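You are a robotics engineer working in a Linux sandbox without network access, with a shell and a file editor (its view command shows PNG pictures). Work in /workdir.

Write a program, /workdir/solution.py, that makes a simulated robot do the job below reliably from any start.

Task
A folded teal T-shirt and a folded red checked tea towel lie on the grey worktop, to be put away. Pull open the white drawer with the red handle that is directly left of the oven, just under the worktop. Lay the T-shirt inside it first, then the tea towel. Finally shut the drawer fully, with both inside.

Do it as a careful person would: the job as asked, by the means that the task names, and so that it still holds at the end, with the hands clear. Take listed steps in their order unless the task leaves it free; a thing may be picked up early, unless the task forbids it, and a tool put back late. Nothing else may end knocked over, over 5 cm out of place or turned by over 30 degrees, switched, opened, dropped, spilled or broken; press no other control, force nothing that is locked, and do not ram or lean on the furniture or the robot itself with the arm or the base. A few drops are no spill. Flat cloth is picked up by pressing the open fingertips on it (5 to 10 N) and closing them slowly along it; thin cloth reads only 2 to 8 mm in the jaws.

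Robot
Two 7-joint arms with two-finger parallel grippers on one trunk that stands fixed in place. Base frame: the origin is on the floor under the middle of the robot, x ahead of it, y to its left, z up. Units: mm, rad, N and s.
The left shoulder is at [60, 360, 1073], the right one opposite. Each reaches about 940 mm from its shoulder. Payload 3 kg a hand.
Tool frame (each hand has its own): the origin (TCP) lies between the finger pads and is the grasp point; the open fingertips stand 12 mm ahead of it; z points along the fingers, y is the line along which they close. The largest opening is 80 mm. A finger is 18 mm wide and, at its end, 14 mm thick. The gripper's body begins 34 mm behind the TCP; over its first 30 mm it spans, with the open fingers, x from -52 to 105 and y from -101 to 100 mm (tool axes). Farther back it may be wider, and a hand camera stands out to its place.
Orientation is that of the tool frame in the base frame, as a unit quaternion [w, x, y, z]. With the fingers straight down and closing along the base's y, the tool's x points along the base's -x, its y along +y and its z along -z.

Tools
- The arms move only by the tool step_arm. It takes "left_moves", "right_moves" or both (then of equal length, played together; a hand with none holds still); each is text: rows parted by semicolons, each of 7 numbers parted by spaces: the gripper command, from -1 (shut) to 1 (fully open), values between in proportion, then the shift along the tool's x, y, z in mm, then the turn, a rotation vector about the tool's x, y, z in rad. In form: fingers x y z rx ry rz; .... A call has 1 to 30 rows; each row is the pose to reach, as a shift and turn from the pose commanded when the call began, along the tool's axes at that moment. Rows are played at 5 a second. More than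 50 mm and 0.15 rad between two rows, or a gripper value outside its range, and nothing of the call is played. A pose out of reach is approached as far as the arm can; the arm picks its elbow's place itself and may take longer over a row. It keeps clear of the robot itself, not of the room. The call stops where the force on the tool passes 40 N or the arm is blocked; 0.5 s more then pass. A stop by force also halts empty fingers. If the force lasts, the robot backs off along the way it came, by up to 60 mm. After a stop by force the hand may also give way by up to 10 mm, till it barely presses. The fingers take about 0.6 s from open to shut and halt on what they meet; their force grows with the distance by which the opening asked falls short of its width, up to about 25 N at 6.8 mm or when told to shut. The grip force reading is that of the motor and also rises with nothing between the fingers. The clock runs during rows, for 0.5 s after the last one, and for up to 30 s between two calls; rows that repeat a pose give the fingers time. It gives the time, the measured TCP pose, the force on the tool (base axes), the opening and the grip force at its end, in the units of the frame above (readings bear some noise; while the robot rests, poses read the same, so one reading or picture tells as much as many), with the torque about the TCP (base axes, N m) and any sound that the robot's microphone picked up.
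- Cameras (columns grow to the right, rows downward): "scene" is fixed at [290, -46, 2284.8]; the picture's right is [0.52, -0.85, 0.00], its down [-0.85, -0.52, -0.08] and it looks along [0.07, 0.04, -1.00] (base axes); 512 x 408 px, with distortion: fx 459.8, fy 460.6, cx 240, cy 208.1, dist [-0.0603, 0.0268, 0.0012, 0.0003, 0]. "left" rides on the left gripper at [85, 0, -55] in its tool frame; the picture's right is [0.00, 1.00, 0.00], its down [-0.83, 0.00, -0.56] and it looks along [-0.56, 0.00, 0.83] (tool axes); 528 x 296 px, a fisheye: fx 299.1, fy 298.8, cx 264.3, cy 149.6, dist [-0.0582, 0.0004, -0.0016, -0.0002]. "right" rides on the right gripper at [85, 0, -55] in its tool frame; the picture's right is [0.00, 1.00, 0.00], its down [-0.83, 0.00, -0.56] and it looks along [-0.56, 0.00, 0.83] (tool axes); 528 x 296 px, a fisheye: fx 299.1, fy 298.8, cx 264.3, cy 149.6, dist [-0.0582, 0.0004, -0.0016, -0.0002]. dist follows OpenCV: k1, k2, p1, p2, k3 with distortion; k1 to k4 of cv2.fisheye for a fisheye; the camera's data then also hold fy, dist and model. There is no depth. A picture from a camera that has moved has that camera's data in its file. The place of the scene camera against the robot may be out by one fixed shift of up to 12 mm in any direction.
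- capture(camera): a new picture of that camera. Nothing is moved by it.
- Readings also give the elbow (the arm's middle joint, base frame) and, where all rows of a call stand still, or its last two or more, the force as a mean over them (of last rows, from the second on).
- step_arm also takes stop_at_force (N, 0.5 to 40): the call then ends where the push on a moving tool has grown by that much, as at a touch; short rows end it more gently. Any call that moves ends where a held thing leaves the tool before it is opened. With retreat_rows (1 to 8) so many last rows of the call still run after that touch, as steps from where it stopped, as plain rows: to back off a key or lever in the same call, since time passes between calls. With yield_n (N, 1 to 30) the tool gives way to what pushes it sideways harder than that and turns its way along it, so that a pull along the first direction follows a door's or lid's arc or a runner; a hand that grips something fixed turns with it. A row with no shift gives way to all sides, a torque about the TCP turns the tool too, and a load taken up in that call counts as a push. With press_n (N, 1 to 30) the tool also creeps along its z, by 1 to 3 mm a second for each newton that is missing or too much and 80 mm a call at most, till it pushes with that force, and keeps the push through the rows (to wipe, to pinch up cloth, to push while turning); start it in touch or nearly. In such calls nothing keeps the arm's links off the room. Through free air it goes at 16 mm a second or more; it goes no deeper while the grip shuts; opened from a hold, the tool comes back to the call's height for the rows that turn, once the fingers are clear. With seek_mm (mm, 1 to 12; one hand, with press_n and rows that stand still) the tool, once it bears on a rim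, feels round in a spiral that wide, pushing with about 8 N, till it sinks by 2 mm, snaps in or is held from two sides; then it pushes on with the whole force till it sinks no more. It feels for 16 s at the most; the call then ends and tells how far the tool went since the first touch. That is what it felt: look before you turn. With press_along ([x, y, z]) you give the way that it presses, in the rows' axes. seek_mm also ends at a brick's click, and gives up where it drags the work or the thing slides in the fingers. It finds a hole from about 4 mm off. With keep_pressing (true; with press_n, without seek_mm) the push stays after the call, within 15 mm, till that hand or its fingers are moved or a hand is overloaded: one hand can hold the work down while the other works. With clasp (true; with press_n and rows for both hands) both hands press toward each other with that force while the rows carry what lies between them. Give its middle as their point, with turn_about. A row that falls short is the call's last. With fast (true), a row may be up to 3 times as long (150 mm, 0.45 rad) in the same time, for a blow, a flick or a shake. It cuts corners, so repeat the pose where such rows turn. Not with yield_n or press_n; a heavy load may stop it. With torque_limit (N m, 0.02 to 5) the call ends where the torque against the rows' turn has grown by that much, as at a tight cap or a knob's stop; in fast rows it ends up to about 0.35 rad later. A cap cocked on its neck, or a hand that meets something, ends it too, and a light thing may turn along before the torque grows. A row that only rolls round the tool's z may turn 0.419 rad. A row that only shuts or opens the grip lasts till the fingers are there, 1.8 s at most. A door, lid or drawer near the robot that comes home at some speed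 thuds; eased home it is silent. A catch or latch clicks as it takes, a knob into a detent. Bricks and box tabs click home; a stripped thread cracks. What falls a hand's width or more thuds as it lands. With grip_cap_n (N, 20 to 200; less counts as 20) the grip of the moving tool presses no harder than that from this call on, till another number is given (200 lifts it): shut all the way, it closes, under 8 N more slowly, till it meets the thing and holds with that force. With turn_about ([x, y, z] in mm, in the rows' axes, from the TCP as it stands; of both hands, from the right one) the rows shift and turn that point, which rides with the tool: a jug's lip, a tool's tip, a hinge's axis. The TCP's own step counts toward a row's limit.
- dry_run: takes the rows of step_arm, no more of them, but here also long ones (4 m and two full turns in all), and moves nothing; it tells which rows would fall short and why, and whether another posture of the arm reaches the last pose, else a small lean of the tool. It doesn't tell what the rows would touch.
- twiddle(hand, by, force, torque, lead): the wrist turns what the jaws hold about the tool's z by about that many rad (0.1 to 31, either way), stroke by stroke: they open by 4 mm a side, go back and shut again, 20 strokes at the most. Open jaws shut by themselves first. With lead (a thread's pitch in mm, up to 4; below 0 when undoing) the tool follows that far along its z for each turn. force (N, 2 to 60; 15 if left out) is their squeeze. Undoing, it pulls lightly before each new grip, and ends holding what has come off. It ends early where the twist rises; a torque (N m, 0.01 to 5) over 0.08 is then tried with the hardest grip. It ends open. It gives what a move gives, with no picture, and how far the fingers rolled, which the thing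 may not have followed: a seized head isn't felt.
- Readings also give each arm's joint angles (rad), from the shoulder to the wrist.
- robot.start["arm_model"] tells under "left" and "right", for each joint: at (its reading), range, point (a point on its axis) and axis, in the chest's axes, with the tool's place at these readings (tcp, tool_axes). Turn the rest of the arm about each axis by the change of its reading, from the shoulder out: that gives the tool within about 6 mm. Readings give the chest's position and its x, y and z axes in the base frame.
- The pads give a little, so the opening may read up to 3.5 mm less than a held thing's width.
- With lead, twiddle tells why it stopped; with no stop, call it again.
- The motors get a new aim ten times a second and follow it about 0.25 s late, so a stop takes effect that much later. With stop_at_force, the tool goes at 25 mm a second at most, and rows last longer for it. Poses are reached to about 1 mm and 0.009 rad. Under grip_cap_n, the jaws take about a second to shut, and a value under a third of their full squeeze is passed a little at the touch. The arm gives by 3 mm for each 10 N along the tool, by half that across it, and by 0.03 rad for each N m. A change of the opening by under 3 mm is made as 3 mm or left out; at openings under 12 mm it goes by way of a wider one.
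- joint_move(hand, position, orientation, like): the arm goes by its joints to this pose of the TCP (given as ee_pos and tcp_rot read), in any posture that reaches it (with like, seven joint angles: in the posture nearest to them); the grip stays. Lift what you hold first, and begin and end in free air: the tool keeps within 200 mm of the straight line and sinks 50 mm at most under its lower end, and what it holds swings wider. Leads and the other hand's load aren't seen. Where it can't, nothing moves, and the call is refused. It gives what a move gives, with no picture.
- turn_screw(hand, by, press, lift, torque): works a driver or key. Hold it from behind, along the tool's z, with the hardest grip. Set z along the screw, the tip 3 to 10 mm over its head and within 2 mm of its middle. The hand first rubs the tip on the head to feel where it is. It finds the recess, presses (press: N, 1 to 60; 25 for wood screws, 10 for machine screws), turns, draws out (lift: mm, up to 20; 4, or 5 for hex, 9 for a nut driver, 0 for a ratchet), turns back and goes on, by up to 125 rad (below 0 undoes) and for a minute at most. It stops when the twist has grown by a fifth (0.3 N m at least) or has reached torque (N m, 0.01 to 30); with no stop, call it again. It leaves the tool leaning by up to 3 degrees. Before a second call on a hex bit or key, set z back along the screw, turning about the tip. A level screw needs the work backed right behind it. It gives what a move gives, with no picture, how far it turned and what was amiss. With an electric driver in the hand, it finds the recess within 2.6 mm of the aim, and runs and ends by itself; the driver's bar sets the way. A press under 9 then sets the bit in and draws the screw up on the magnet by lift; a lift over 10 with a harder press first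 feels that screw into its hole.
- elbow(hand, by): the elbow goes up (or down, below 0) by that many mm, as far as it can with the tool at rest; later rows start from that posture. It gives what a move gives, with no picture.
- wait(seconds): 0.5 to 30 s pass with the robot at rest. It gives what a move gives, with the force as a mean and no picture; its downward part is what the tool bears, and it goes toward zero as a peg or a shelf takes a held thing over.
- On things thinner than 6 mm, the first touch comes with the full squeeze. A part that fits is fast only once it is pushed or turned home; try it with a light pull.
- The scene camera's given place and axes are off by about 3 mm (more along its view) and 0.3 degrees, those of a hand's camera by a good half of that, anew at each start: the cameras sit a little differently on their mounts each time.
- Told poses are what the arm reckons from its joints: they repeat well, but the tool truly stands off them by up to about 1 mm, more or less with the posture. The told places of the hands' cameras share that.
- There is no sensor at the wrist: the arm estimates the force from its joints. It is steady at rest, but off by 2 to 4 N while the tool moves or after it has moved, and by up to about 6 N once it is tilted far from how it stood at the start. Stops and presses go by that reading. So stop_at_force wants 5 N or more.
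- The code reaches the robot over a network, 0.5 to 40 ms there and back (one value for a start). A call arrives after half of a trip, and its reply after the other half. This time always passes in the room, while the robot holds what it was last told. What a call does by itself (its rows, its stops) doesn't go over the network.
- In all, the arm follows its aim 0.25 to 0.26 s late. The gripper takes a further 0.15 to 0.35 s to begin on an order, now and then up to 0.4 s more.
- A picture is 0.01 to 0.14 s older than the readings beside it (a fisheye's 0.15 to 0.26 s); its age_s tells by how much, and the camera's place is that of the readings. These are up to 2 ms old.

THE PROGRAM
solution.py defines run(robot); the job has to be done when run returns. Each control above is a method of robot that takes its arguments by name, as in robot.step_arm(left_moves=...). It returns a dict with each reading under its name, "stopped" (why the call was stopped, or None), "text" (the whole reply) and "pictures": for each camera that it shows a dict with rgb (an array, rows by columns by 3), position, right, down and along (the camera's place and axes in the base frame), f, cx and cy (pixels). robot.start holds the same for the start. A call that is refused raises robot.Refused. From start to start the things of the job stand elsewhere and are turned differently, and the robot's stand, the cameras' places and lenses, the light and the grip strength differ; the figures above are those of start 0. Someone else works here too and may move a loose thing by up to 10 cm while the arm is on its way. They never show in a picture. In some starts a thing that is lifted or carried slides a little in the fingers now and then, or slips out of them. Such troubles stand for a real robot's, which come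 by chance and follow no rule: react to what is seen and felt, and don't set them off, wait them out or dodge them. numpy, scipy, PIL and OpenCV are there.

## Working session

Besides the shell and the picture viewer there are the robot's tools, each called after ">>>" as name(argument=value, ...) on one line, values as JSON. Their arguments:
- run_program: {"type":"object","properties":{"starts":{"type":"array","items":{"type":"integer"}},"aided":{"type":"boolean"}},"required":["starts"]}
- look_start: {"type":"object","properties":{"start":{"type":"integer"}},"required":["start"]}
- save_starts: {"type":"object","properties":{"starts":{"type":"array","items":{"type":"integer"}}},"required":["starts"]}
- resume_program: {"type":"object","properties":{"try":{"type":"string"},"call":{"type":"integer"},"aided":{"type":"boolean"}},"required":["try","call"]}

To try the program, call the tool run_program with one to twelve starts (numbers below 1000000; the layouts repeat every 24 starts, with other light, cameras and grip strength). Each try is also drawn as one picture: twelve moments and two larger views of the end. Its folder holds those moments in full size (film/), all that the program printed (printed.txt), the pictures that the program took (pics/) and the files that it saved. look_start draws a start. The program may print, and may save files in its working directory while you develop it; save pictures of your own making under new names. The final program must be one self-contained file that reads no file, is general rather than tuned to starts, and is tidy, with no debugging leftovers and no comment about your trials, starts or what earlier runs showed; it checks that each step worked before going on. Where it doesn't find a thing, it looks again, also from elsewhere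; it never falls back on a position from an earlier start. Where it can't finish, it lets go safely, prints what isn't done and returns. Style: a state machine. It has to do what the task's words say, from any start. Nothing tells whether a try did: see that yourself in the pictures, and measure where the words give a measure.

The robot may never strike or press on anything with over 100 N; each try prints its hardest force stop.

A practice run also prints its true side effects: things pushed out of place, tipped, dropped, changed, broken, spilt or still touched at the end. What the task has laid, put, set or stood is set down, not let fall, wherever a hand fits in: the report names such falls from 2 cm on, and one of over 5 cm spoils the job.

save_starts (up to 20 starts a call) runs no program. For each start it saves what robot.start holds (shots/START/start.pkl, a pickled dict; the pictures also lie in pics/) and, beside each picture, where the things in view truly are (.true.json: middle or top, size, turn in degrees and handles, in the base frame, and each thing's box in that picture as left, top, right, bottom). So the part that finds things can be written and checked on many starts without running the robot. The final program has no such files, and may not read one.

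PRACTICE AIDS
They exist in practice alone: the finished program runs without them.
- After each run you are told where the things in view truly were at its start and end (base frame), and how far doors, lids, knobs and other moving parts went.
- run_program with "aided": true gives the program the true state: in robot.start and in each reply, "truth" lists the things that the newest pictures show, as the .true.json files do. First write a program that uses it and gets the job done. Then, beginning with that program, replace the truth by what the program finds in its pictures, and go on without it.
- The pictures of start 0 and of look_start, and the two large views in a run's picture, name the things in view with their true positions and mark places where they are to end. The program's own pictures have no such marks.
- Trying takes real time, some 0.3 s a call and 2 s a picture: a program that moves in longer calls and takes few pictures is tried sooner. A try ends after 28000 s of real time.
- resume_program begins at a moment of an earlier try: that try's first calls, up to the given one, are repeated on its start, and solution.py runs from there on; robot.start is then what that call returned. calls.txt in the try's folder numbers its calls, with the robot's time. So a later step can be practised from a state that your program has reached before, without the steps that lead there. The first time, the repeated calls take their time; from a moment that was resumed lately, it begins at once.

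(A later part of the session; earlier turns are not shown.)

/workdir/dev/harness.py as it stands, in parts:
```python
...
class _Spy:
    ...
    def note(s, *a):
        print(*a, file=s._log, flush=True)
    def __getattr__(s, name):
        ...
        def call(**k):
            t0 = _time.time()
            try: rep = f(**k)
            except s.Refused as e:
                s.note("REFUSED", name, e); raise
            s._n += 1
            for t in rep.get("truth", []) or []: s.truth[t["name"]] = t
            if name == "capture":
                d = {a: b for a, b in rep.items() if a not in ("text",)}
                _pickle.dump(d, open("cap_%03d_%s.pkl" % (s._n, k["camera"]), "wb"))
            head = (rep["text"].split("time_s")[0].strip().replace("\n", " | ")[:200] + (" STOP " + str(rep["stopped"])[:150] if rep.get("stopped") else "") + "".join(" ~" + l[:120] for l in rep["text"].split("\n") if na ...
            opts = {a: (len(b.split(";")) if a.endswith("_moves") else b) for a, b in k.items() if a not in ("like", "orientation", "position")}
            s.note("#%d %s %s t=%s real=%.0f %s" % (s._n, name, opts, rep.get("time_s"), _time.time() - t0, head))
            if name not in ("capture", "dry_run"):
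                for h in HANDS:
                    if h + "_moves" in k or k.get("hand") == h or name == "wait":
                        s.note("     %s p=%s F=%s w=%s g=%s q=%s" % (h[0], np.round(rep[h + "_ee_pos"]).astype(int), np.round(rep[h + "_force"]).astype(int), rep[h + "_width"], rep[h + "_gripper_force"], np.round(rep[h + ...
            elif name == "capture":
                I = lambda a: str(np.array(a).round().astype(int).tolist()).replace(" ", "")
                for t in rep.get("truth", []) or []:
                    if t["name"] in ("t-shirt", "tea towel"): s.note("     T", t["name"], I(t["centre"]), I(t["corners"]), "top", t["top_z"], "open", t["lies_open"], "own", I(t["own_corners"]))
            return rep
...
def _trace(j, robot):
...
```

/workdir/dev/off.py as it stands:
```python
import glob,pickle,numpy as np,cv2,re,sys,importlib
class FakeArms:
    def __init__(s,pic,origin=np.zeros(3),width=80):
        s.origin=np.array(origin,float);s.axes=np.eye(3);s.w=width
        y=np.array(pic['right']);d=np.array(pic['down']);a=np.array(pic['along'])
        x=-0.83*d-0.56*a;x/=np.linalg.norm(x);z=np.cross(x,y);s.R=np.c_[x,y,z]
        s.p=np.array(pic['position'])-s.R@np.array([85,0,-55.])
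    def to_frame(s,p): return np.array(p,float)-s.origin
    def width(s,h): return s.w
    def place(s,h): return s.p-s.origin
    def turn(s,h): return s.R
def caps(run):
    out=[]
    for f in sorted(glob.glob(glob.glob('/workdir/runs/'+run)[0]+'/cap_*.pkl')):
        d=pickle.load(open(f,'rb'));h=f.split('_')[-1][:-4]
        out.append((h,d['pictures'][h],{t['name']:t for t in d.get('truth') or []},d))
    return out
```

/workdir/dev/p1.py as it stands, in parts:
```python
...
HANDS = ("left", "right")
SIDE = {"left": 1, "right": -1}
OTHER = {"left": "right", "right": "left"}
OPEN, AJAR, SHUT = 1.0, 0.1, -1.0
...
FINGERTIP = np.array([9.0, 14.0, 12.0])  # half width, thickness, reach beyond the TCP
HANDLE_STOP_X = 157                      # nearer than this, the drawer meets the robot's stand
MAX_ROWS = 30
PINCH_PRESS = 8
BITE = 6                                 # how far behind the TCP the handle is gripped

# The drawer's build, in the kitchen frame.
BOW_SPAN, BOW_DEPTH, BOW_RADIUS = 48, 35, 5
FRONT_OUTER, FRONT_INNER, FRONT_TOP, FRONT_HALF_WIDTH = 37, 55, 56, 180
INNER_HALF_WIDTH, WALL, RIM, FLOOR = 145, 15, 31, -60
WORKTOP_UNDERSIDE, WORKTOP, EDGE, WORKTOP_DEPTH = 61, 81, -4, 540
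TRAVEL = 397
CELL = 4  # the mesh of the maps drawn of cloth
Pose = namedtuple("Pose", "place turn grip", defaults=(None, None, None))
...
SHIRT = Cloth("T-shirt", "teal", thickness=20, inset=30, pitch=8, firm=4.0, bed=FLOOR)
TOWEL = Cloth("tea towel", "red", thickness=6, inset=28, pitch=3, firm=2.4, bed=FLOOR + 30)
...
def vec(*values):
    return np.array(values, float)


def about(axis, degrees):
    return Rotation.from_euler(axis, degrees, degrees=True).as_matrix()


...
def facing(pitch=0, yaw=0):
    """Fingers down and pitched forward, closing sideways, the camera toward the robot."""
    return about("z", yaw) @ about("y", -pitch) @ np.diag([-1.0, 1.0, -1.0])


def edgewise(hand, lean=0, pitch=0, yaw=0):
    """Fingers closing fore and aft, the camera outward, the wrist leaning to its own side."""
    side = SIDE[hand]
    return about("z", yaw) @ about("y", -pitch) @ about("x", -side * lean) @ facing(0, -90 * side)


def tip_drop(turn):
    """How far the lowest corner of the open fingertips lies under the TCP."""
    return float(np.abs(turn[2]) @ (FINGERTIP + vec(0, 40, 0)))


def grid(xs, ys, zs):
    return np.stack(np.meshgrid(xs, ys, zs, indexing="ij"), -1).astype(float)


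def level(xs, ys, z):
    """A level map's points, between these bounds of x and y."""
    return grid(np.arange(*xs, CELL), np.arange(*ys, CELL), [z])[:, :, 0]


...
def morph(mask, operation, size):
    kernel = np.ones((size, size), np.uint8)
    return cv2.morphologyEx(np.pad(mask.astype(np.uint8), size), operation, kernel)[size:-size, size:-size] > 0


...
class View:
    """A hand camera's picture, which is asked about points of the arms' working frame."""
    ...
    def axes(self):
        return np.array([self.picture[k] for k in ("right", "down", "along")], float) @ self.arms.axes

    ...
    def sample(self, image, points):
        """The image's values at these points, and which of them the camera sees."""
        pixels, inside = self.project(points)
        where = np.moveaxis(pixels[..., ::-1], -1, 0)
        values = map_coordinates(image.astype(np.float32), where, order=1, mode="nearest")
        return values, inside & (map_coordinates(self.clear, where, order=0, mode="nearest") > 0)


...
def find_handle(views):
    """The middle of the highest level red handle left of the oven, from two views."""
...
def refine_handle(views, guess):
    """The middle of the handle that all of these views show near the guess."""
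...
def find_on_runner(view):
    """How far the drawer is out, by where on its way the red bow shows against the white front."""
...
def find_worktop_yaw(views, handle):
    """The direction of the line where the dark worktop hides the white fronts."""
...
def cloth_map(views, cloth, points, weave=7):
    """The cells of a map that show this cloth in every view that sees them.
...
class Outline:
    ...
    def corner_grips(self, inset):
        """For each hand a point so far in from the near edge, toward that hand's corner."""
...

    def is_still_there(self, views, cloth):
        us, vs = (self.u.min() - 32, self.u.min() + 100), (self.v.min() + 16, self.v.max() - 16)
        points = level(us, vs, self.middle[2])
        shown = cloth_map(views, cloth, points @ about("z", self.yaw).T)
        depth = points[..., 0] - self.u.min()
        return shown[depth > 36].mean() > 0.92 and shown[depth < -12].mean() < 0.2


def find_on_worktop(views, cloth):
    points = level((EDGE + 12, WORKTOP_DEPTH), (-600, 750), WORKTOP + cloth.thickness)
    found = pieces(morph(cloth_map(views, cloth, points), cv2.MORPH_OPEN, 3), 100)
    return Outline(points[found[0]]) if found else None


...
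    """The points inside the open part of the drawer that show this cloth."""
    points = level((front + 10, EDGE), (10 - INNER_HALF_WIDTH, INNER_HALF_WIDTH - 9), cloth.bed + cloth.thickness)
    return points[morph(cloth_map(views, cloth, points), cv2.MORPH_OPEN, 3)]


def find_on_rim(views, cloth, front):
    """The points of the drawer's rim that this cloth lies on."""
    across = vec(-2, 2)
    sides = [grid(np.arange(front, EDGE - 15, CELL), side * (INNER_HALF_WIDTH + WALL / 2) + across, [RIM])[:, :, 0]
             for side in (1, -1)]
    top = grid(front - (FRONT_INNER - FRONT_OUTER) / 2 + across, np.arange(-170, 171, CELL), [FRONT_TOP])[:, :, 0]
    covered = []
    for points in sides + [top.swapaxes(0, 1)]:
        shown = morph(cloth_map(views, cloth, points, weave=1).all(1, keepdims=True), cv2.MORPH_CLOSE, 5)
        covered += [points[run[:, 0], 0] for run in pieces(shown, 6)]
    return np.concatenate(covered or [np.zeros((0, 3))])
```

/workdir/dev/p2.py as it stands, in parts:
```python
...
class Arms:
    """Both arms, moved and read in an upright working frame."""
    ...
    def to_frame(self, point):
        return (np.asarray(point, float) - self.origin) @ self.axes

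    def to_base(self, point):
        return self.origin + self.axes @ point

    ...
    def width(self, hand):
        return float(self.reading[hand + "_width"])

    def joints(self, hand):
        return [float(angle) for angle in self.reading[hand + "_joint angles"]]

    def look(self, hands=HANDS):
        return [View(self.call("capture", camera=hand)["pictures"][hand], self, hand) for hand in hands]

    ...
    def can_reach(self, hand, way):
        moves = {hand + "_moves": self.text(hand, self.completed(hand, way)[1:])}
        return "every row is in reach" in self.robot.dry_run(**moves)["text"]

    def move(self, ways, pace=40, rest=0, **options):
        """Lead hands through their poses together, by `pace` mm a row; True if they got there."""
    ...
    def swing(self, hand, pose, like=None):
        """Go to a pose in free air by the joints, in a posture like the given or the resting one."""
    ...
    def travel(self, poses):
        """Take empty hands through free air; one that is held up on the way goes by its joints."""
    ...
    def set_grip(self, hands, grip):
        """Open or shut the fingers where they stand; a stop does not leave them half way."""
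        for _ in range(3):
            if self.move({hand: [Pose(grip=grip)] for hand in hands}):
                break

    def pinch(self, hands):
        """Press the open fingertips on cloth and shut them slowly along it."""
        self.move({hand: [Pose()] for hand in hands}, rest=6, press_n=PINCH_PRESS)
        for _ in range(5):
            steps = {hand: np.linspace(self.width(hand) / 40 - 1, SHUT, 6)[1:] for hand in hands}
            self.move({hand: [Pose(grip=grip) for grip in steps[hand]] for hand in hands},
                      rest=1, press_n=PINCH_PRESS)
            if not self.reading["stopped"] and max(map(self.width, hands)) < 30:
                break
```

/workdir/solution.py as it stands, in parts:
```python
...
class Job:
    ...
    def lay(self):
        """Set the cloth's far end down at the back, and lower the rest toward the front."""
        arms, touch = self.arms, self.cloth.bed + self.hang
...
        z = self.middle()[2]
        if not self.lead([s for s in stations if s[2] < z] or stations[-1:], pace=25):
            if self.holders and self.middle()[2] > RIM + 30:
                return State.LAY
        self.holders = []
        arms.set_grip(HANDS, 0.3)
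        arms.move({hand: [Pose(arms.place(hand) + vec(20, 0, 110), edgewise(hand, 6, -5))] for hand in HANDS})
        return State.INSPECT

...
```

View /workdir/dev/t.png

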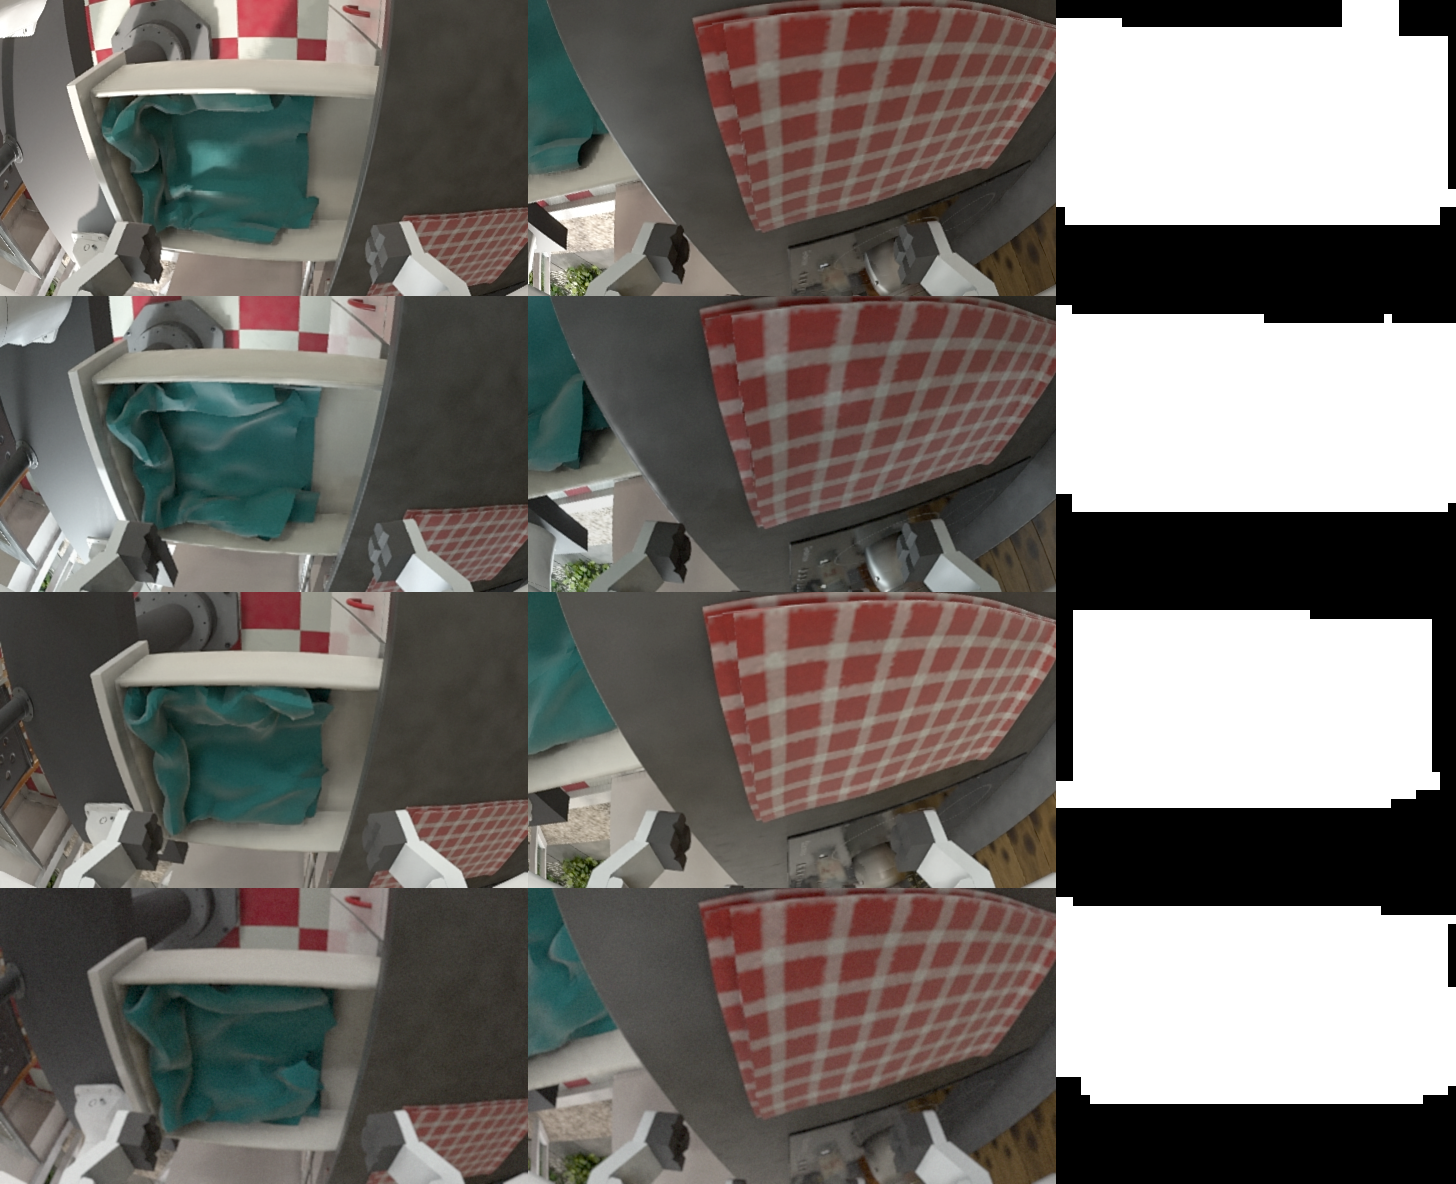

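```bash
cd /workdir/dev; python3 - <<'E'
s=open('p1.py').read()
s=s.replace("BITE = 6 ","BITE = 2 ")
a=s.index("    def is_still_there(");b=s.index("def find_on_worktop(")
s=s[:a]+'''    def is_still_there(self, views, cloth):
        """Does cloth still show just behind the near edge, and none before it?"""
        near, right, left = self.u.min(), self.v.min(), self.v.max()
        points = level((near - 32, near + 140), (right - 20, left + 20), self.middle[2])
        shown = cloth_map(views, cloth, points @ about("z", self.yaw).T)
        depth, within = points[..., 0] - near, (points[..., 1] > right + 22) & (points[..., 1] < left - 22)
        return shown[within & (depth > 36) & (depth < 100)].mean() > 0.92 and shown[within & (depth < -12)].mean() < 0.2

    def single_grips(self):
        """Points well inside the cloth for one hand, from its middle toward its near edge."""
        support = cKDTree(self.cells).query_ball_point(self.cells, 18, return_length=True)
        inner = self.cells[support >= 0.9 * support.max()]
        aims = [self.middle - vec(back, 0, 0) for back in (0, 50, 100, 150)]
        return [np.r_[inner[np.linalg.norm(inner - aim, axis=1).argmin(), :2], WORKTOP] for aim in aims]


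'''+s[b:]
open('p1.py','w').write(s)

s=open('p2.py').read()
a=s.index("    def pinch(self, hands):")
s=s[:a]+'''    def pinch(self, hands):
        """Press the open fingertips down on cloth and shut them slowly along it."""
        down = np.mean([-self.turn(hand)[2] for hand in hands], axis=0)
        press = dict(press_n=PINCH_PRESS, press_along=down.round(4).tolist())
        self.move({hand: [Pose()] for hand in hands}, rest=6, **press)
        for _ in range(6):
            steps = {hand: np.linspace(self.width(hand) / 40 - 1, SHUT, 6)[1:] for hand in hands}
            self.move({hand: [Pose(grip=grip) for grip in steps[hand]] for hand in hands}, rest=1, **press)
            if not self.reading["stopped"] and max(map(self.width, hands)) < 30:
                break
'''
open('p2.py','w').write(s)

s=open('harness.py').read()
s=s.replace('and l.strip() and not','and l.strip() and "joints allow" not in l and not l.startswith("stopped") and not').replace('str(rep["stopped"])[:150]','str(rep["stopped"])[8:90]')
open('harness.py','w').write(s)
E
cat > p3.py <<'E'


# ---------------------------------------------------------------------------- the job

class State(Enum):
    """Each state is run by the method of Job that has its name, which returns the next state."""
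    SURVEY = auto()
    FEEL_HANDLE = auto()
    TAKE_HANDLE = auto()
    PULL = auto()
    FIND = auto()
    PINCH = auto()
    GATHER = auto()
    LIFT = auto()
    CARRY = auto()
    LAY = auto()
    INSPECT = auto()
    TUCK = auto()
    PUSH = auto()
    VERIFY = auto()
    GIVE_UP = auto()
    DONE = auto()


MOST_VISITS = 10      # of one state, for one cloth
FREE_HEIGHT = 1060    # base frame: over the worktop and what lies on it
SURVEY_SHIFTS = [(0, 0, 0), (0, -110, 20), (0, 110, 20), (-50, 0, 90), (60, -220, 60), (60, 220, 60)]
SEARCH_LINES = [0, 240, -240, 480]
LEANS = [(18, 20), (24, 0)]  # of the pinching hands, each with the reach that it has to leave spare


class Job:
    def __init__(self, robot):
        self.arms = Arms(robot)
        self.visits = Counter()
        self.to_lay = [SHIRT, TOWEL]
        self.trouble = None

        self.survey_poses = self.survey_views = self.surveyed_handle = None
        self.puller = None         # the hand that works the drawer
        self.puller_joints = None  # its posture over the open drawer's handle
        self.at_handle = False
        self.was_gripped = False   # the frame is exact from the first grip on
        self.out = 0.0             # how far the drawer is out
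        self.jammed = False

        self.cloth = self.outline = self.stray = None
        self.holders = []          # the hands that hold the cloth
        self.lean = 0.0            # how they lean
        self.spread = 0.0          # half the way between them
        self.hang = 0.0            # how far the cloth hangs down from them

    def run(self):
        state = State.SURVEY
        while state is not State.DONE:
            self.visits[state] += 1
            if self.visits[state] > MOST_VISITS:
                state = self.fail(f"the step {state.name} did not work")
            try:
                state = getattr(self, state.name.lower())()
            except self.arms.robot.Refused as refusal:
                state = State.DONE if state is State.GIVE_UP else self.fail(f"a call was refused ({refusal})")

    def fail(self, trouble):
        self.trouble = trouble
        return State.GIVE_UP

    def from_base(self, place, turn=None):
        return Pose(self.arms.to_frame(place), None if turn is None else self.arms.axes.T @ turn, OPEN)

    def rise(self, hands=HANDS):
        return self.arms.rise(FREE_HEIGHT - self.arms.origin[2], hands)

    def park(self, hand):
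        self.rise([hand])
        return self.arms.travel({hand: self.from_base(vec(430, SIDE[hand] * 420, 1100))})

    # ------------------------------------------------------------------------ the drawer

    @property
    def front(self):
        """The x of the drawer front's inner face."""
        return FRONT_INNER - self.out

    @property
    def farthest_out(self):
        return min(TRAVEL, (self.arms.origin[0] - HANDLE_STOP_X) / self.arms.axes[0, 0])

    def on_handle(self, out, back=0.0):
        """The grip on the handle: nearly level under the worktop, steeper near the robot."""
        turn = edgewise(self.puller, pitch=np.interp(out, (110, 220), (80, 45)))
        return Pose(vec(-out, 0, 0) + (BITE - back) * turn[:, 2], turn)

    def held_handle(self):
        return self.arms.place(self.puller) - BITE * self.arms.turn(self.puller)[:, 2]

    def has_handle(self):
        return abs(self.arms.width(self.puller) - 2 * BOW_RADIUS) < 4

    def way_to_handle(self):
        """A pose over the handle, and one before it from which the fingers go straight on."""
        near = self.on_handle(self.out, back=np.clip(self.farthest_out - self.out, 45, 112))
        over = vec(max(near.place[0], -self.farthest_out), 0, 170)
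        return Pose(over, edgewise(self.puller, pitch=45), AJAR), near._replace(grip=AJAR)

    def come_to_handle(self):
        """Bring the hand before the handle; its view from there, or None."""
        arms, hand = self.arms, self.puller
        over, near = self.way_to_handle()
        self.park(OTHER[hand])
        self.rise([hand])
        if self.puller_joints and self.out > self.farthest_out - 40:
            arms.swing(hand, over, self.puller_joints)
        if not arms.travel({hand: over}):
            return None
        self.at_handle = True
        if arms.move({hand: [near]}):
            return arms.look([hand])[0]
        self.leave_handle()
        return None

    def leave_handle(self):
        over, near = self.way_to_handle()
        self.arms.set_grip([self.puller], AJAR)
        self.arms.move({self.puller: [near]}, pace=20)
        self.arms.move({self.puller: [over]})
        self.at_handle = False

    def look_at_fronts(self):
        self.rise()
        self.arms.travel({hand: self.from_base(*pose) for hand, pose in self.survey_poses.items()})
        return self.arms.look()

    def survey(self):
        """Find the shut drawer's handle and the worktop's edge, from a new place each time."""
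        arms = self.arms
        if self.visits[State.SURVEY] > len(SURVEY_SHIFTS):
            return self.fail("the drawer's handle was not found")
        shift = vec(*SURVEY_SHIFTS[self.visits[State.SURVEY] - 1])
        self.survey_poses = {"left": (vec(370, 160, 1100) + shift, facing(14)),
                             "right": (vec(360, -160, 980) + shift, facing(26))}
        self.survey_views = self.look_at_fronts()
        handle = find_handle(self.survey_views)
        yaw = None if handle is None else find_worktop_yaw(self.survey_views, handle)
        if yaw is None:
            return State.SURVEY
        arms.origin, arms.axes = arms.to_base(handle), arms.axes @ about("z", yaw)
        self.surveyed_handle = arms.origin
        self.puller = "left" if arms.origin[1] < 0 else "right"
        return State.FEEL_HANDLE

    def feel_handle(self):
        """Look at the handle from near, and touch it with the shut fingers to know its depth."""
        arms, hand = self.arms, self.puller
        view = self.come_to_handle()
        if view is None:
            return State.SURVEY
        handle = refine_handle(self.survey_views + [view], np.zeros(3))
        if handle is not None:
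            arms.origin = arms.to_base(handle)
            touching = BITE + FINGERTIP[2] + BOW_RADIUS
            if arms.move({hand: [self.on_handle(0, touching + 14)._replace(grip=SHUT)]}, pace=20, rest=2):
                arms.move({hand: [self.on_handle(0, touching - 14)]}, pace=2, stop_at_force=7)
                depth = arms.place(hand)[0] - self.on_handle(0, touching).place[0]
                if arms.reading["stopped"] and abs(depth) < 11:
                    arms.origin = arms.to_base(vec(depth, 0, 0))
                    arms.move({hand: [self.on_handle(0, touching + 12)]}, pace=10)
                    arms.set_grip([hand], AJAR)
                    return State.TAKE_HANDLE
        self.leave_handle()
        return State.SURVEY

    def take_handle(self):
        arms, hand = self.arms, self.puller
        if not self.at_handle:
            view = self.come_to_handle()
            if view is None:
                return State.TAKE_HANDLE
            out = find_on_runner(view)
            if out is not None and abs(out - self.out) > 7:
                self.out = out
        arrived = arms.move({hand: [self.on_handle(self.out)]}, pace=12)
        if arrived:
            arms.move({hand: [Pose(grip=SHUT)]}, rest=3, yield_n=7)
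        if not (arrived and self.has_handle()):
            self.leave_handle()
            return State.TAKE_HANDLE if self.was_gripped else State.SURVEY
        if not self.was_gripped:
            arms.origin = arms.to_base(self.held_handle() * vec(0, 0, 1))
            self.was_gripped = True
        return State.PULL if self.to_lay else State.PUSH

    def slide(self, goal, pace=20, **options):
        """Move the gripped drawer along its runners, giving way across them; True if it got there."""
        arms, hand = self.arms, self.puller
        stops = [out for out in (110, 220) if min(self.out, goal) + 5 < out < max(self.out, goal) - 5]
        for stop in sorted(stops, reverse=bool(goal < self.out)) + [goal]:
            aside = 0.0 if abs(arms.force(hand)[1]) < 5 else 0.15 * arms.force(hand)[1]
            pose = self.on_handle(stop)
            place = pose.place + vec(0, self.held_handle()[1] + aside, 0)
            arrived = arms.move({hand: [Pose(place, pose.turn)]}, pace, **options)
            self.out = -self.held_handle()[0]
            if not (arrived and self.has_handle()):
                return False
        return True

    def pull(self):
        if self.slide(min(self.out + 20, self.farthest_out), pace=5):
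            self.slide(self.farthest_out)
        held = self.has_handle()
        if held and self.out < self.farthest_out - 40:
            return State.PULL
        self.leave_handle()
        if not held:
            return State.TAKE_HANDLE
        self.puller_joints = self.arms.joints(self.puller)
        return State.INSPECT if self.jammed else State.FIND

    def push(self):
        """Slide the drawer in and ease it home; if something is in its way, open it again."""
        if self.out < 25 or self.slide(20):
            for force in (12, 24):
                self.slide(-12, pace=3, stop_at_force=force)
                if self.out < 2:
                    break
        if not self.has_handle():
            self.leave_handle()
            return State.TAKE_HANDLE
        if self.out > 3.5:
            self.jammed, self.to_lay = True, [self.cloth]
            return State.PULL
        self.out = 0.0
        self.leave_handle()
        return State.VERIFY

    def verify(self):
        """From where the survey was made, the handle has to show where it did then."""
        handle = find_handle(self.look_at_fronts())
        if handle is not None:
            self.out = self.arms.to_frame(self.surveyed_handle)[0] - handle[0]
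            if self.out > 6:
                return State.TAKE_HANDLE
        print("The T-shirt and the tea towel are in the drawer, and it is shut.")
        return State.DONE

    # ------------------------------------------------------------------------ taking a cloth up

    def look_at_worktop(self, y):
        self.rise()
        self.arms.travel({hand: Pose(vec(EDGE + 25, y + SIDE[hand] * 160, WORKTOP + 215),
                                     edgewise(hand, pitch=20), OPEN) for hand in HANDS})
        return self.arms.look()

    def find(self):
        """Search the worktop for the next cloth, and end with both cameras over it."""
        self.cloth = self.to_lay[0]
        last_seen = self.outline or find_on_worktop(self.survey_views, self.cloth)
        for y in ([last_seen.middle[1]] if last_seen else []) + SEARCH_LINES:
            for _ in range(3):
                self.outline = find_on_worktop(self.look_at_worktop(y), self.cloth)
                if self.outline is None or abs(self.outline.middle[1] - y) < 30:
                    break
                y = self.outline.middle[1]
            if self.outline:
                self.hang = max(self.hang, self.outline.length)
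                return State.PINCH if self.outline.is_flat and self.visits[State.PINCH] < 3 else State.GATHER
        return State.INSPECT if self.visits[State.LIFT] and self.visits[State.FIND] < 4 else self.fail(
            f"the {self.cloth.name} was not found")

    def pinch(self):
        """Pinch the flat cloth's near edge with both hands."""
        arms, cloth = self.arms, self.cloth
        grips = self.outline.corner_grips(cloth.inset)

        def over_grip(hand, lean, height):
            """So high over the pinch; higher up, the hand is drawn back a little to spare its reach."""
            drawn = max(0, height - 30) / 50
            turn = edgewise(hand, lean, cloth.pitch + 12 * drawn, self.outline.yaw)
            drop = tip_drop(edgewise(hand, lean, cloth.pitch))
            return Pose(grips[hand] + vec(-10 * drawn, 0, drop + height), turn, OPEN)

        def in_reach(hand, lean, spare):
            pose = over_grip(hand, lean, 20)
            farther = pose.place + spare * vec(0.75, -0.65 * SIDE[hand], 0)
            return arms.can_reach(hand, [over_grip(hand, lean, 80), Pose(farther, pose.turn)])

        lean = next((lean for lean, spare in LEANS if all(in_reach(hand, lean, spare) for hand in HANDS)), None)
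        if lean is None:
            return State.GATHER
        if not (arms.move({hand: [over_grip(hand, lean, 80)] for hand in HANDS})
                and self.outline.is_still_there(arms.look(), cloth)
                and arms.move({hand: [over_grip(hand, lean, 30), over_grip(hand, lean, 7)] for hand in HANDS}, 16)):
            return State.FIND
        arms.pinch(HANDS)
        if min(map(arms.width, HANDS)) < cloth.firm:
            arms.set_grip(HANDS, OPEN)
            return State.FIND
        self.holders, self.lean = list(HANDS), lean
        self.spread = np.linalg.norm(arms.place("left") - arms.place("right")) / 2 - 4
        return State.LIFT

    def pinch_alone(self, hand, point, turn):
        """Pinch what lies on a surface at this point with one hand; True if it holds cloth."""
        arms = self.arms
        touching = point + vec(0, 0, tip_drop(turn))
        self.park(OTHER[hand])
        if not arms.travel({hand: Pose(np.r_[point[:2], WORKTOP + 150], turn, OPEN)}):
            return False
        arms.move({hand: [Pose(touching + vec(0, 0, 80))]})
        arms.move({hand: [Pose(touching + vec(0, 0, 7))]}, pace=5, stop_at_force=8)
        arms.pinch([hand])
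        if arms.width(hand) < EMPTY:
            arms.set_grip([hand], OPEN)
            return False
        self.holders, self.lean, self.spread = [hand], 0, 0
        return True

    def gather(self):
        """Pinch a cloth with one hand, where it lies rumpled or out of one hand's reach."""
        arms = self.arms
        hand = "left" if arms.to_base(self.outline.middle)[1] > 0 else "right"
        for point in self.outline.single_grips():
            if arms.can_reach(hand, [Pose(point + vec(20, 0, 150), facing(8)), Pose(point + vec(20, 0, 12))]):
                return State.LIFT if self.pinch_alone(hand, point, facing(8)) else State.FIND
        return self.fail(f"the {self.cloth.name} lies out of reach")

    # ------------------------------------------------------------------------ laying it down

    def middle(self):
        return np.mean([self.arms.place(hand) for hand in self.holders], axis=0)

    def lead(self, stations, pace):
        """Lead the holding hands through stations (x, y, z, lean, pitch); True if all went well.

        A hand that has lost the cloth makes room, and the other one goes on alone.
        """
        arms = self.arms
        arrived = arms.move({hand: [Pose(vec(x, y + SIDE[hand] * self.spread, z), edgewise(hand, lean, pitch))
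                                    for x, y, z, lean, pitch in stations] for hand in self.holders}, pace)
        emptied = [hand for hand in self.holders if arms.width(hand) < EMPTY]
        for hand in emptied:
            self.holders.remove(hand)
            self.park(hand)
        if emptied and self.holders:
            self.spread, self.hang = 0, self.hang + 50
        return arrived and not emptied

    def lift(self):
        x, y, z = self.middle()
        stations = [(x, y, WORKTOP + 160, self.lean, 28),
                    (min(x, EDGE + 120), y - np.clip(y, -60, 60), WORKTOP + self.hang + 40, 20, 52)]
        if self.lead([s for s in stations if s[2] > z] or stations[-1:], pace=35):
            return State.CARRY
        return State.LIFT if self.holders else State.FIND

    def carry(self):
        """Take the hanging cloth over the worktop to the drawer's middle line, then over the drawer."""
        top = WORKTOP + self.hang + 40
        stations = [(EDGE + 60, 0, top, 18, 45), (EDGE - 45, 0, top, 15, 35)]
        if self.lead(stations[1:] if self.middle()[0] < EDGE + 20 else stations, pace=30):
            return State.LAY
        return State.CARRY if self.holders else State.INSPECT

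    def lay(self):
        """Set the cloth's far end down at the back, and lower the rest toward the front."""
        touch, z = self.cloth.bed + self.hang, self.middle()[2]
        stations = [(EDGE - 45, 0, WORKTOP + self.hang - 45, 14, 28), (EDGE - 12, 0, touch, 12, 20),
                    (EDGE - 35, 0, touch - 70, 10, 10), (self.front + 50, 0, RIM, 4, -10)]
        if not self.lead([s for s in stations if s[2] < z] or stations[-1:], pace=25):
            if self.holders and self.middle()[2] > RIM + 25:
                return State.LAY
        self.let_go()
        return State.INSPECT

    def let_go(self):
        """Open the holding hands and draw them up out of the cloth."""
        arms, hands = self.arms, self.holders
        if hands:
            arms.set_grip(hands, 0.3)
            self.holders = []
            arms.move({hand: [Pose(arms.place(hand) + vec(10, 0, 110))] for hand in hands})

    def inspect(self):
        """The cloth has to show inside the drawer, none on the worktop, and nothing on the rim."""
        arms = self.arms
        self.rise()
        arms.travel({hand: Pose(vec(EDGE - 95, SIDE[hand] * 190, WORKTOP + 190), edgewise(hand, pitch=-5), OPEN)
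                     for hand in HANDS})
        views = arms.look()
        self.outline = find_on_worktop(views, self.cloth)
        on_rim = [find_on_rim(views, cloth, self.front) for cloth in (TOWEL, SHIRT)]
        self.stray = next((points for points in on_rim if points is not None), None)
        if self.outline:
            return State.FIND
        if self.stray is not None or self.jammed:
            return State.TUCK
        if area_in_drawer(views, self.cloth, self.front) < 80 ** 2:
            return State.FIND
        self.to_lay.remove(self.cloth)
        self.hang = 0.0
        self.visits = Counter({State.PUSH: self.visits[State.PUSH]})
        return State.FIND if self.to_lay else State.TAKE_HANDLE

    def tuck(self):
        """Draw cloth that lies on the rim, or heaped behind the front, toward the middle."""
        arms = self.arms
        x, y = (self.front, 0) if self.stray is None else self.stray.mean(0)[:2]
        self.jammed = False
        hand = "right" if y > 0 else "left"
        nearest, farthest = self.front + HAND_HALF_LENGTH, EDGE - HAND_HALF_LENGTH
        point = vec(np.clip(x, nearest, farthest), np.clip(y, -85, 85), FLOOR)
        if self.pinch_alone(hand, point, edgewise(hand)):
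            goal = vec(farthest if x < self.front + 20 else point[0], -0.3 * point[1], RIM)
            arms.move({hand: [Pose(np.r_[point[:2], RIM + 60]), Pose(goal + vec(0, 0, 190))]}, pace=25)
            arms.move({hand: [Pose(goal - vec(0, 0, 15))]}, pace=25)
            self.let_go()
        return State.INSPECT

    # ------------------------------------------------------------------------ giving up

    def give_up(self):
        """Say what is left to do, set down what is held and draw the hands clear."""
        arms = self.arms
        left = [f"the {cloth.name} is not laid in the drawer" for cloth in self.to_lay]
        left += ["the drawer is not shut"] if self.out > 3.5 else []
        print(f"Not done, because {self.trouble}: {'; '.join(left)}.")
        if self.at_handle:
            self.leave_handle()
        if self.holders:
            x, y, _ = self.middle()
            over_drawer = x < EDGE and abs(y) < INNER_HALF_WIDTH
            spot = (self.front + HAND_HALF_LENGTH, 0, RIM + 10) if over_drawer else (max(x, EDGE + 80), y, WORKTOP + 50)
            self.lead([(*spot, 12, 8)], pace=20)
            self.let_go()
        self.rise()
        return State.DONE


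def run(robot):
    Job(robot).run()
E
python3 - <<'E'
s=open('/workdir/dev/p1.py').read()
s=s.replace("PINCH_PRESS = 8\n","PINCH_PRESS = 8\nEMPTY = 0.5                              # shut jaws that read less hold nothing\nHAND_HALF_LENGTH = 108                   # of the gripper's body, with some room to spare\n")
s=s.replace('''def find_in_drawer(views, cloth, front):
    """The points inside the open part of the drawer that show this cloth."""''','''def area_in_drawer(views, cloth, front):
    """How much of the open part of the drawer shows this cloth."""''')
s=s.replace("    return points[morph(cloth_map(views, cloth, points), cv2.MORPH_OPEN, 3)]","    return morph(cloth_map(views, cloth, points), cv2.MORPH_OPEN, 3).sum() * CELL ** 2")
s=s.replace('"""The points of the drawer\'s rim that this cloth lies on."""','"""The points of the longest stretch of the drawer\'s rim that this cloth lies on, or None."""')
s=s.replace("    return np.concatenate(covered or [np.zeros((0, 3))])","    return max(covered, key=len, default=None)")
open('/workdir/dev/p1.py','w').write(s)
E
cat > t_rim.py <<'E'
from off import *
exec(open('p1.py').read())
rows=[]
for s,H,out in ((13,(623,20,809),399),(18,(523,-80,809),365)):
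    c=caps('010_start%d'%s)
    V=[View(p,FakeArms(p,H),h) for h,p,_,_ in c]
    lows=[i for i,v in enumerate(V) if 170<v.place[2]<240 and v.place[0]>0 and c[i][0]=='left']
    for i,cl in zip(lows,(SHIRT,TOWEL)): 
        o=find_on_worktop(V[i-2:i],cl);print(o.is_still_there(V[i:i+2],cl),np.round(o.single_grips()).tolist())
    print('survey',[find_on_worktop(V[:2],cl).middle.round() for cl in (SHIRT,TOWEL)], 'runner',find_on_runner(View(c[2][1],FakeArms(c[2][1],H,44),c[2][0])))
    k=[k for k,v in enumerate(V) if -140<v.place[0]<-60 and v.place[2]>280 and c[k][0]=='left'][0]
    row=[]
    for j in (k,k+1):
        pts=grid(np.arange(40,-420,-1.),np.arange(220,-220,-1.),[RIM])[:,:,0]
        im=np.stack([V[j].sample(c[j][1]['rgb'][:,:,ch],pts)[0] for ch in (2,1,0)],-1).astype('u1').copy()
        for y in (145,160,-145,-160): im[::6,220-y]=(0,0,255)
        im[40+out-55,::6]=(0,0,255)
        row.append(im)
    rows.append(np.hstack(row))
cv2.imwrite('t.png',np.hstack(rows))
E
python3 t_rim.py
```

```text
True [[224.0, 260.0, 81.0], [176.0, 260.0, 81.0], [124.0, 260.0, 81.0], [76.0, 260.0, 81.0]]
True [[228.0, -100.0, 81.0], [180.0, -100.0, 81.0], [128.0, -100.0, 81.0], [80.0, -100.0, 81.0]]
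survey [array([260., 380., 101.]), array([111.,  -9.,  87.])] runner -1.0
True [[224.0, 260.0, 81.0], [172.0, 260.0, 81.0], [124.0, 260.0, 81.0], [72.0, 260.0, 81.0]]
True [[224.0, -104.0, 81.0], [176.0, -104.0, 81.0], [124.0, -104.0, 81.0], [76.0, -104.0, 81.0]]
survey [array([223., 313., 101.]), array([359., -77.,  87.])] runner -1.0
```

View /workdir/dev/t.png

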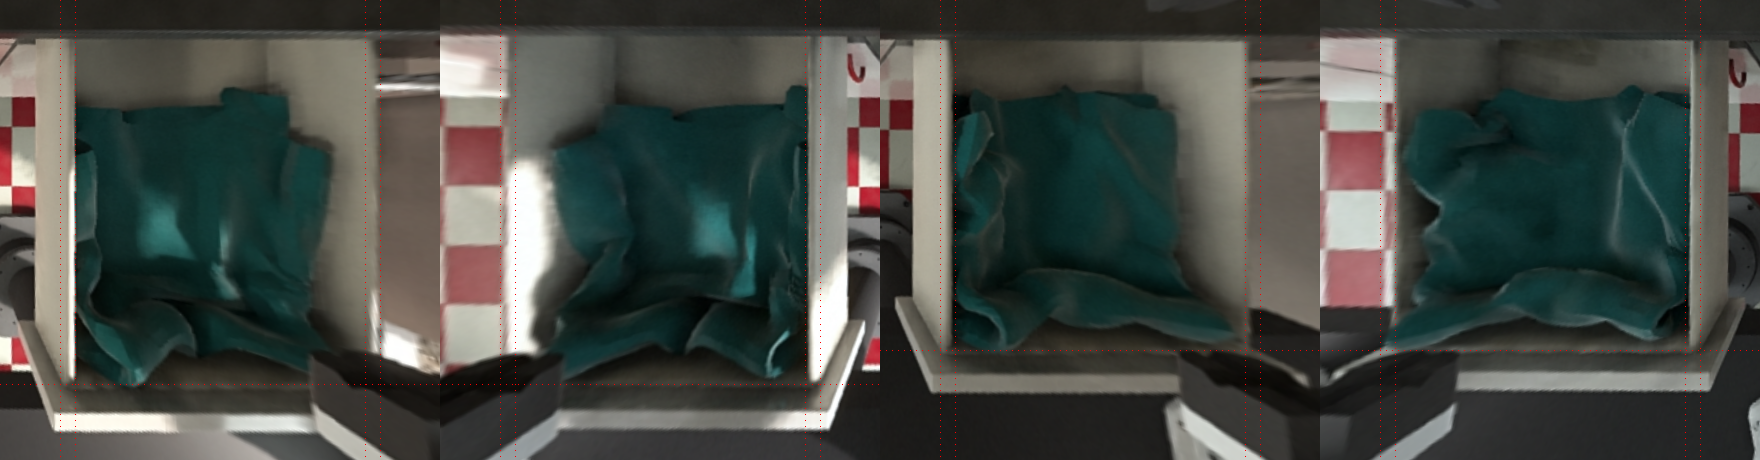

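```bash
cd /workdir/dev; python3 - <<'E'
s=open('p1.py').read()
s=s.replace("INNER_HALF_WIDTH, WALL, RIM, FLOOR = 145, 15, 31, -60","INNER_HALF_WIDTH, WALL, RIM, FLOOR = 145, 14, 26, -60")
open('p1.py','w').write(s)
s=open('p3.py').read()
s=s.replace("(self.front + 50, 0, RIM, 4, -10)","(self.front + 50, 0, RIM + 5, 4, -10)").replace("> RIM + 25:","> RIM + 30:")
s=s.replace("find_on_worktop(self.survey_views, self.cloth)","find_on_worktop(self.survey_views[:1], self.cloth)")
s=s.replace('''        self.rise()
        self.arms.travel({hand: Pose(vec(EDGE + 25, y + SIDE[hand] * 160, WORKTOP + 215),
                                     edgewise(hand, pitch=20), OPEN) for hand in HANDS})
''','''        """Look down at this line across the worktop from both sides, as far as the arms reach."""
        self.rise()
        poses = {}
        for hand, side in SIDE.items():
            aside = max(side * y + 160, -REACH_ACROSS - side * self.arms.origin[1])
            poses[hand] = Pose(vec(EDGE + 25, side * aside, WORKTOP + 215), edgewise(hand, pitch=20), OPEN)
        self.arms.travel(poses)
''')
s=s.replace("SURVEY_SHIFTS = ","REACH_ACROSS = 170    # base frame: how far a looking hand goes past the robot's middle\nSURVEY_SHIFTS = ",1)
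open('p3.py','w').write(s)
s=open('t_rim.py').read().replace("V[:2],cl)","V[:1],cl)");open('t_rim.py','w').write(s)
E
python3 t_rim.py | grep survey
cat > e9.py <<'E'
def run(robot):
    robot = _Spy(robot); j = Job(robot); a = j.arms
    T = np.array(robot.truth["cooker side drawer"]["handles"][0])
    plan = PLANS.get((T[0], T[1]), {})
    done = set()
    def once(kind):
        key = (j.cloth.colour, kind)
        if key in plan and key not in done:
            done.add(key); robot.note("INJECT", key, plan[key]); return plan[key]
    def drop(hands):
        a.set_grip(hands, 0.6); a.move({h: [Pose()] for h in hands}, rest=4); a.set_grip(hands, SHUT)
    carry, lay, lead, pull = j.carry, j.lay, j.lead, j.pull
    def carry2():
        d = once("carry")
        if d: drop(d)
        return carry()
    def lay2():
        d = once("lay")
        if d: drop(d)
        off = once("off")
        if off: j.lead = lambda st, pace: lead([(s[0] + off[0] * (i == len(st) - 1), s[1] + off[1], max(s[2], off[2])) + tuple(s[3:]) for i, s in enumerate(st)], pace)
        r = lay(); j.lead = lead
        return State.INSPECT if off else r
    def pull2():
        if not j.cloth: print("origin err", (a.origin - T).round(1))
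        return pull()
    j.carry, j.lay, j.pull = carry2, lay2, pull2
    _trace(j, robot)
    j.run()
E
cat > plans.py <<'E'
PLANS = {(523, -80): {("teal", "carry"): ["left"], ("red", "carry"): ["right"]},
         (573, 70): {("teal", "carry"): ["left", "right"], ("red", "carry"): ["left", "right"]},
         (573, -30): {("teal", "off"): (0, 80, 60), ("red", "off"): (0, -110, 70)},
         (623, -80): {("red", "off"): (-90, 0, 100)}}
E
cat p1.py p2.py p3.py harness.py plans.py e9.py > ../solution.py; python3 -c "import ast;ast.parse(open('/workdir/solution.py').read())"
```

```text
survey [array([206., 224., 101.]), array([161., -17.,  87.])] runner -1.0
survey [array([204., 260., 101.]), array([115., -92.,  87.])] runner -1.0
```

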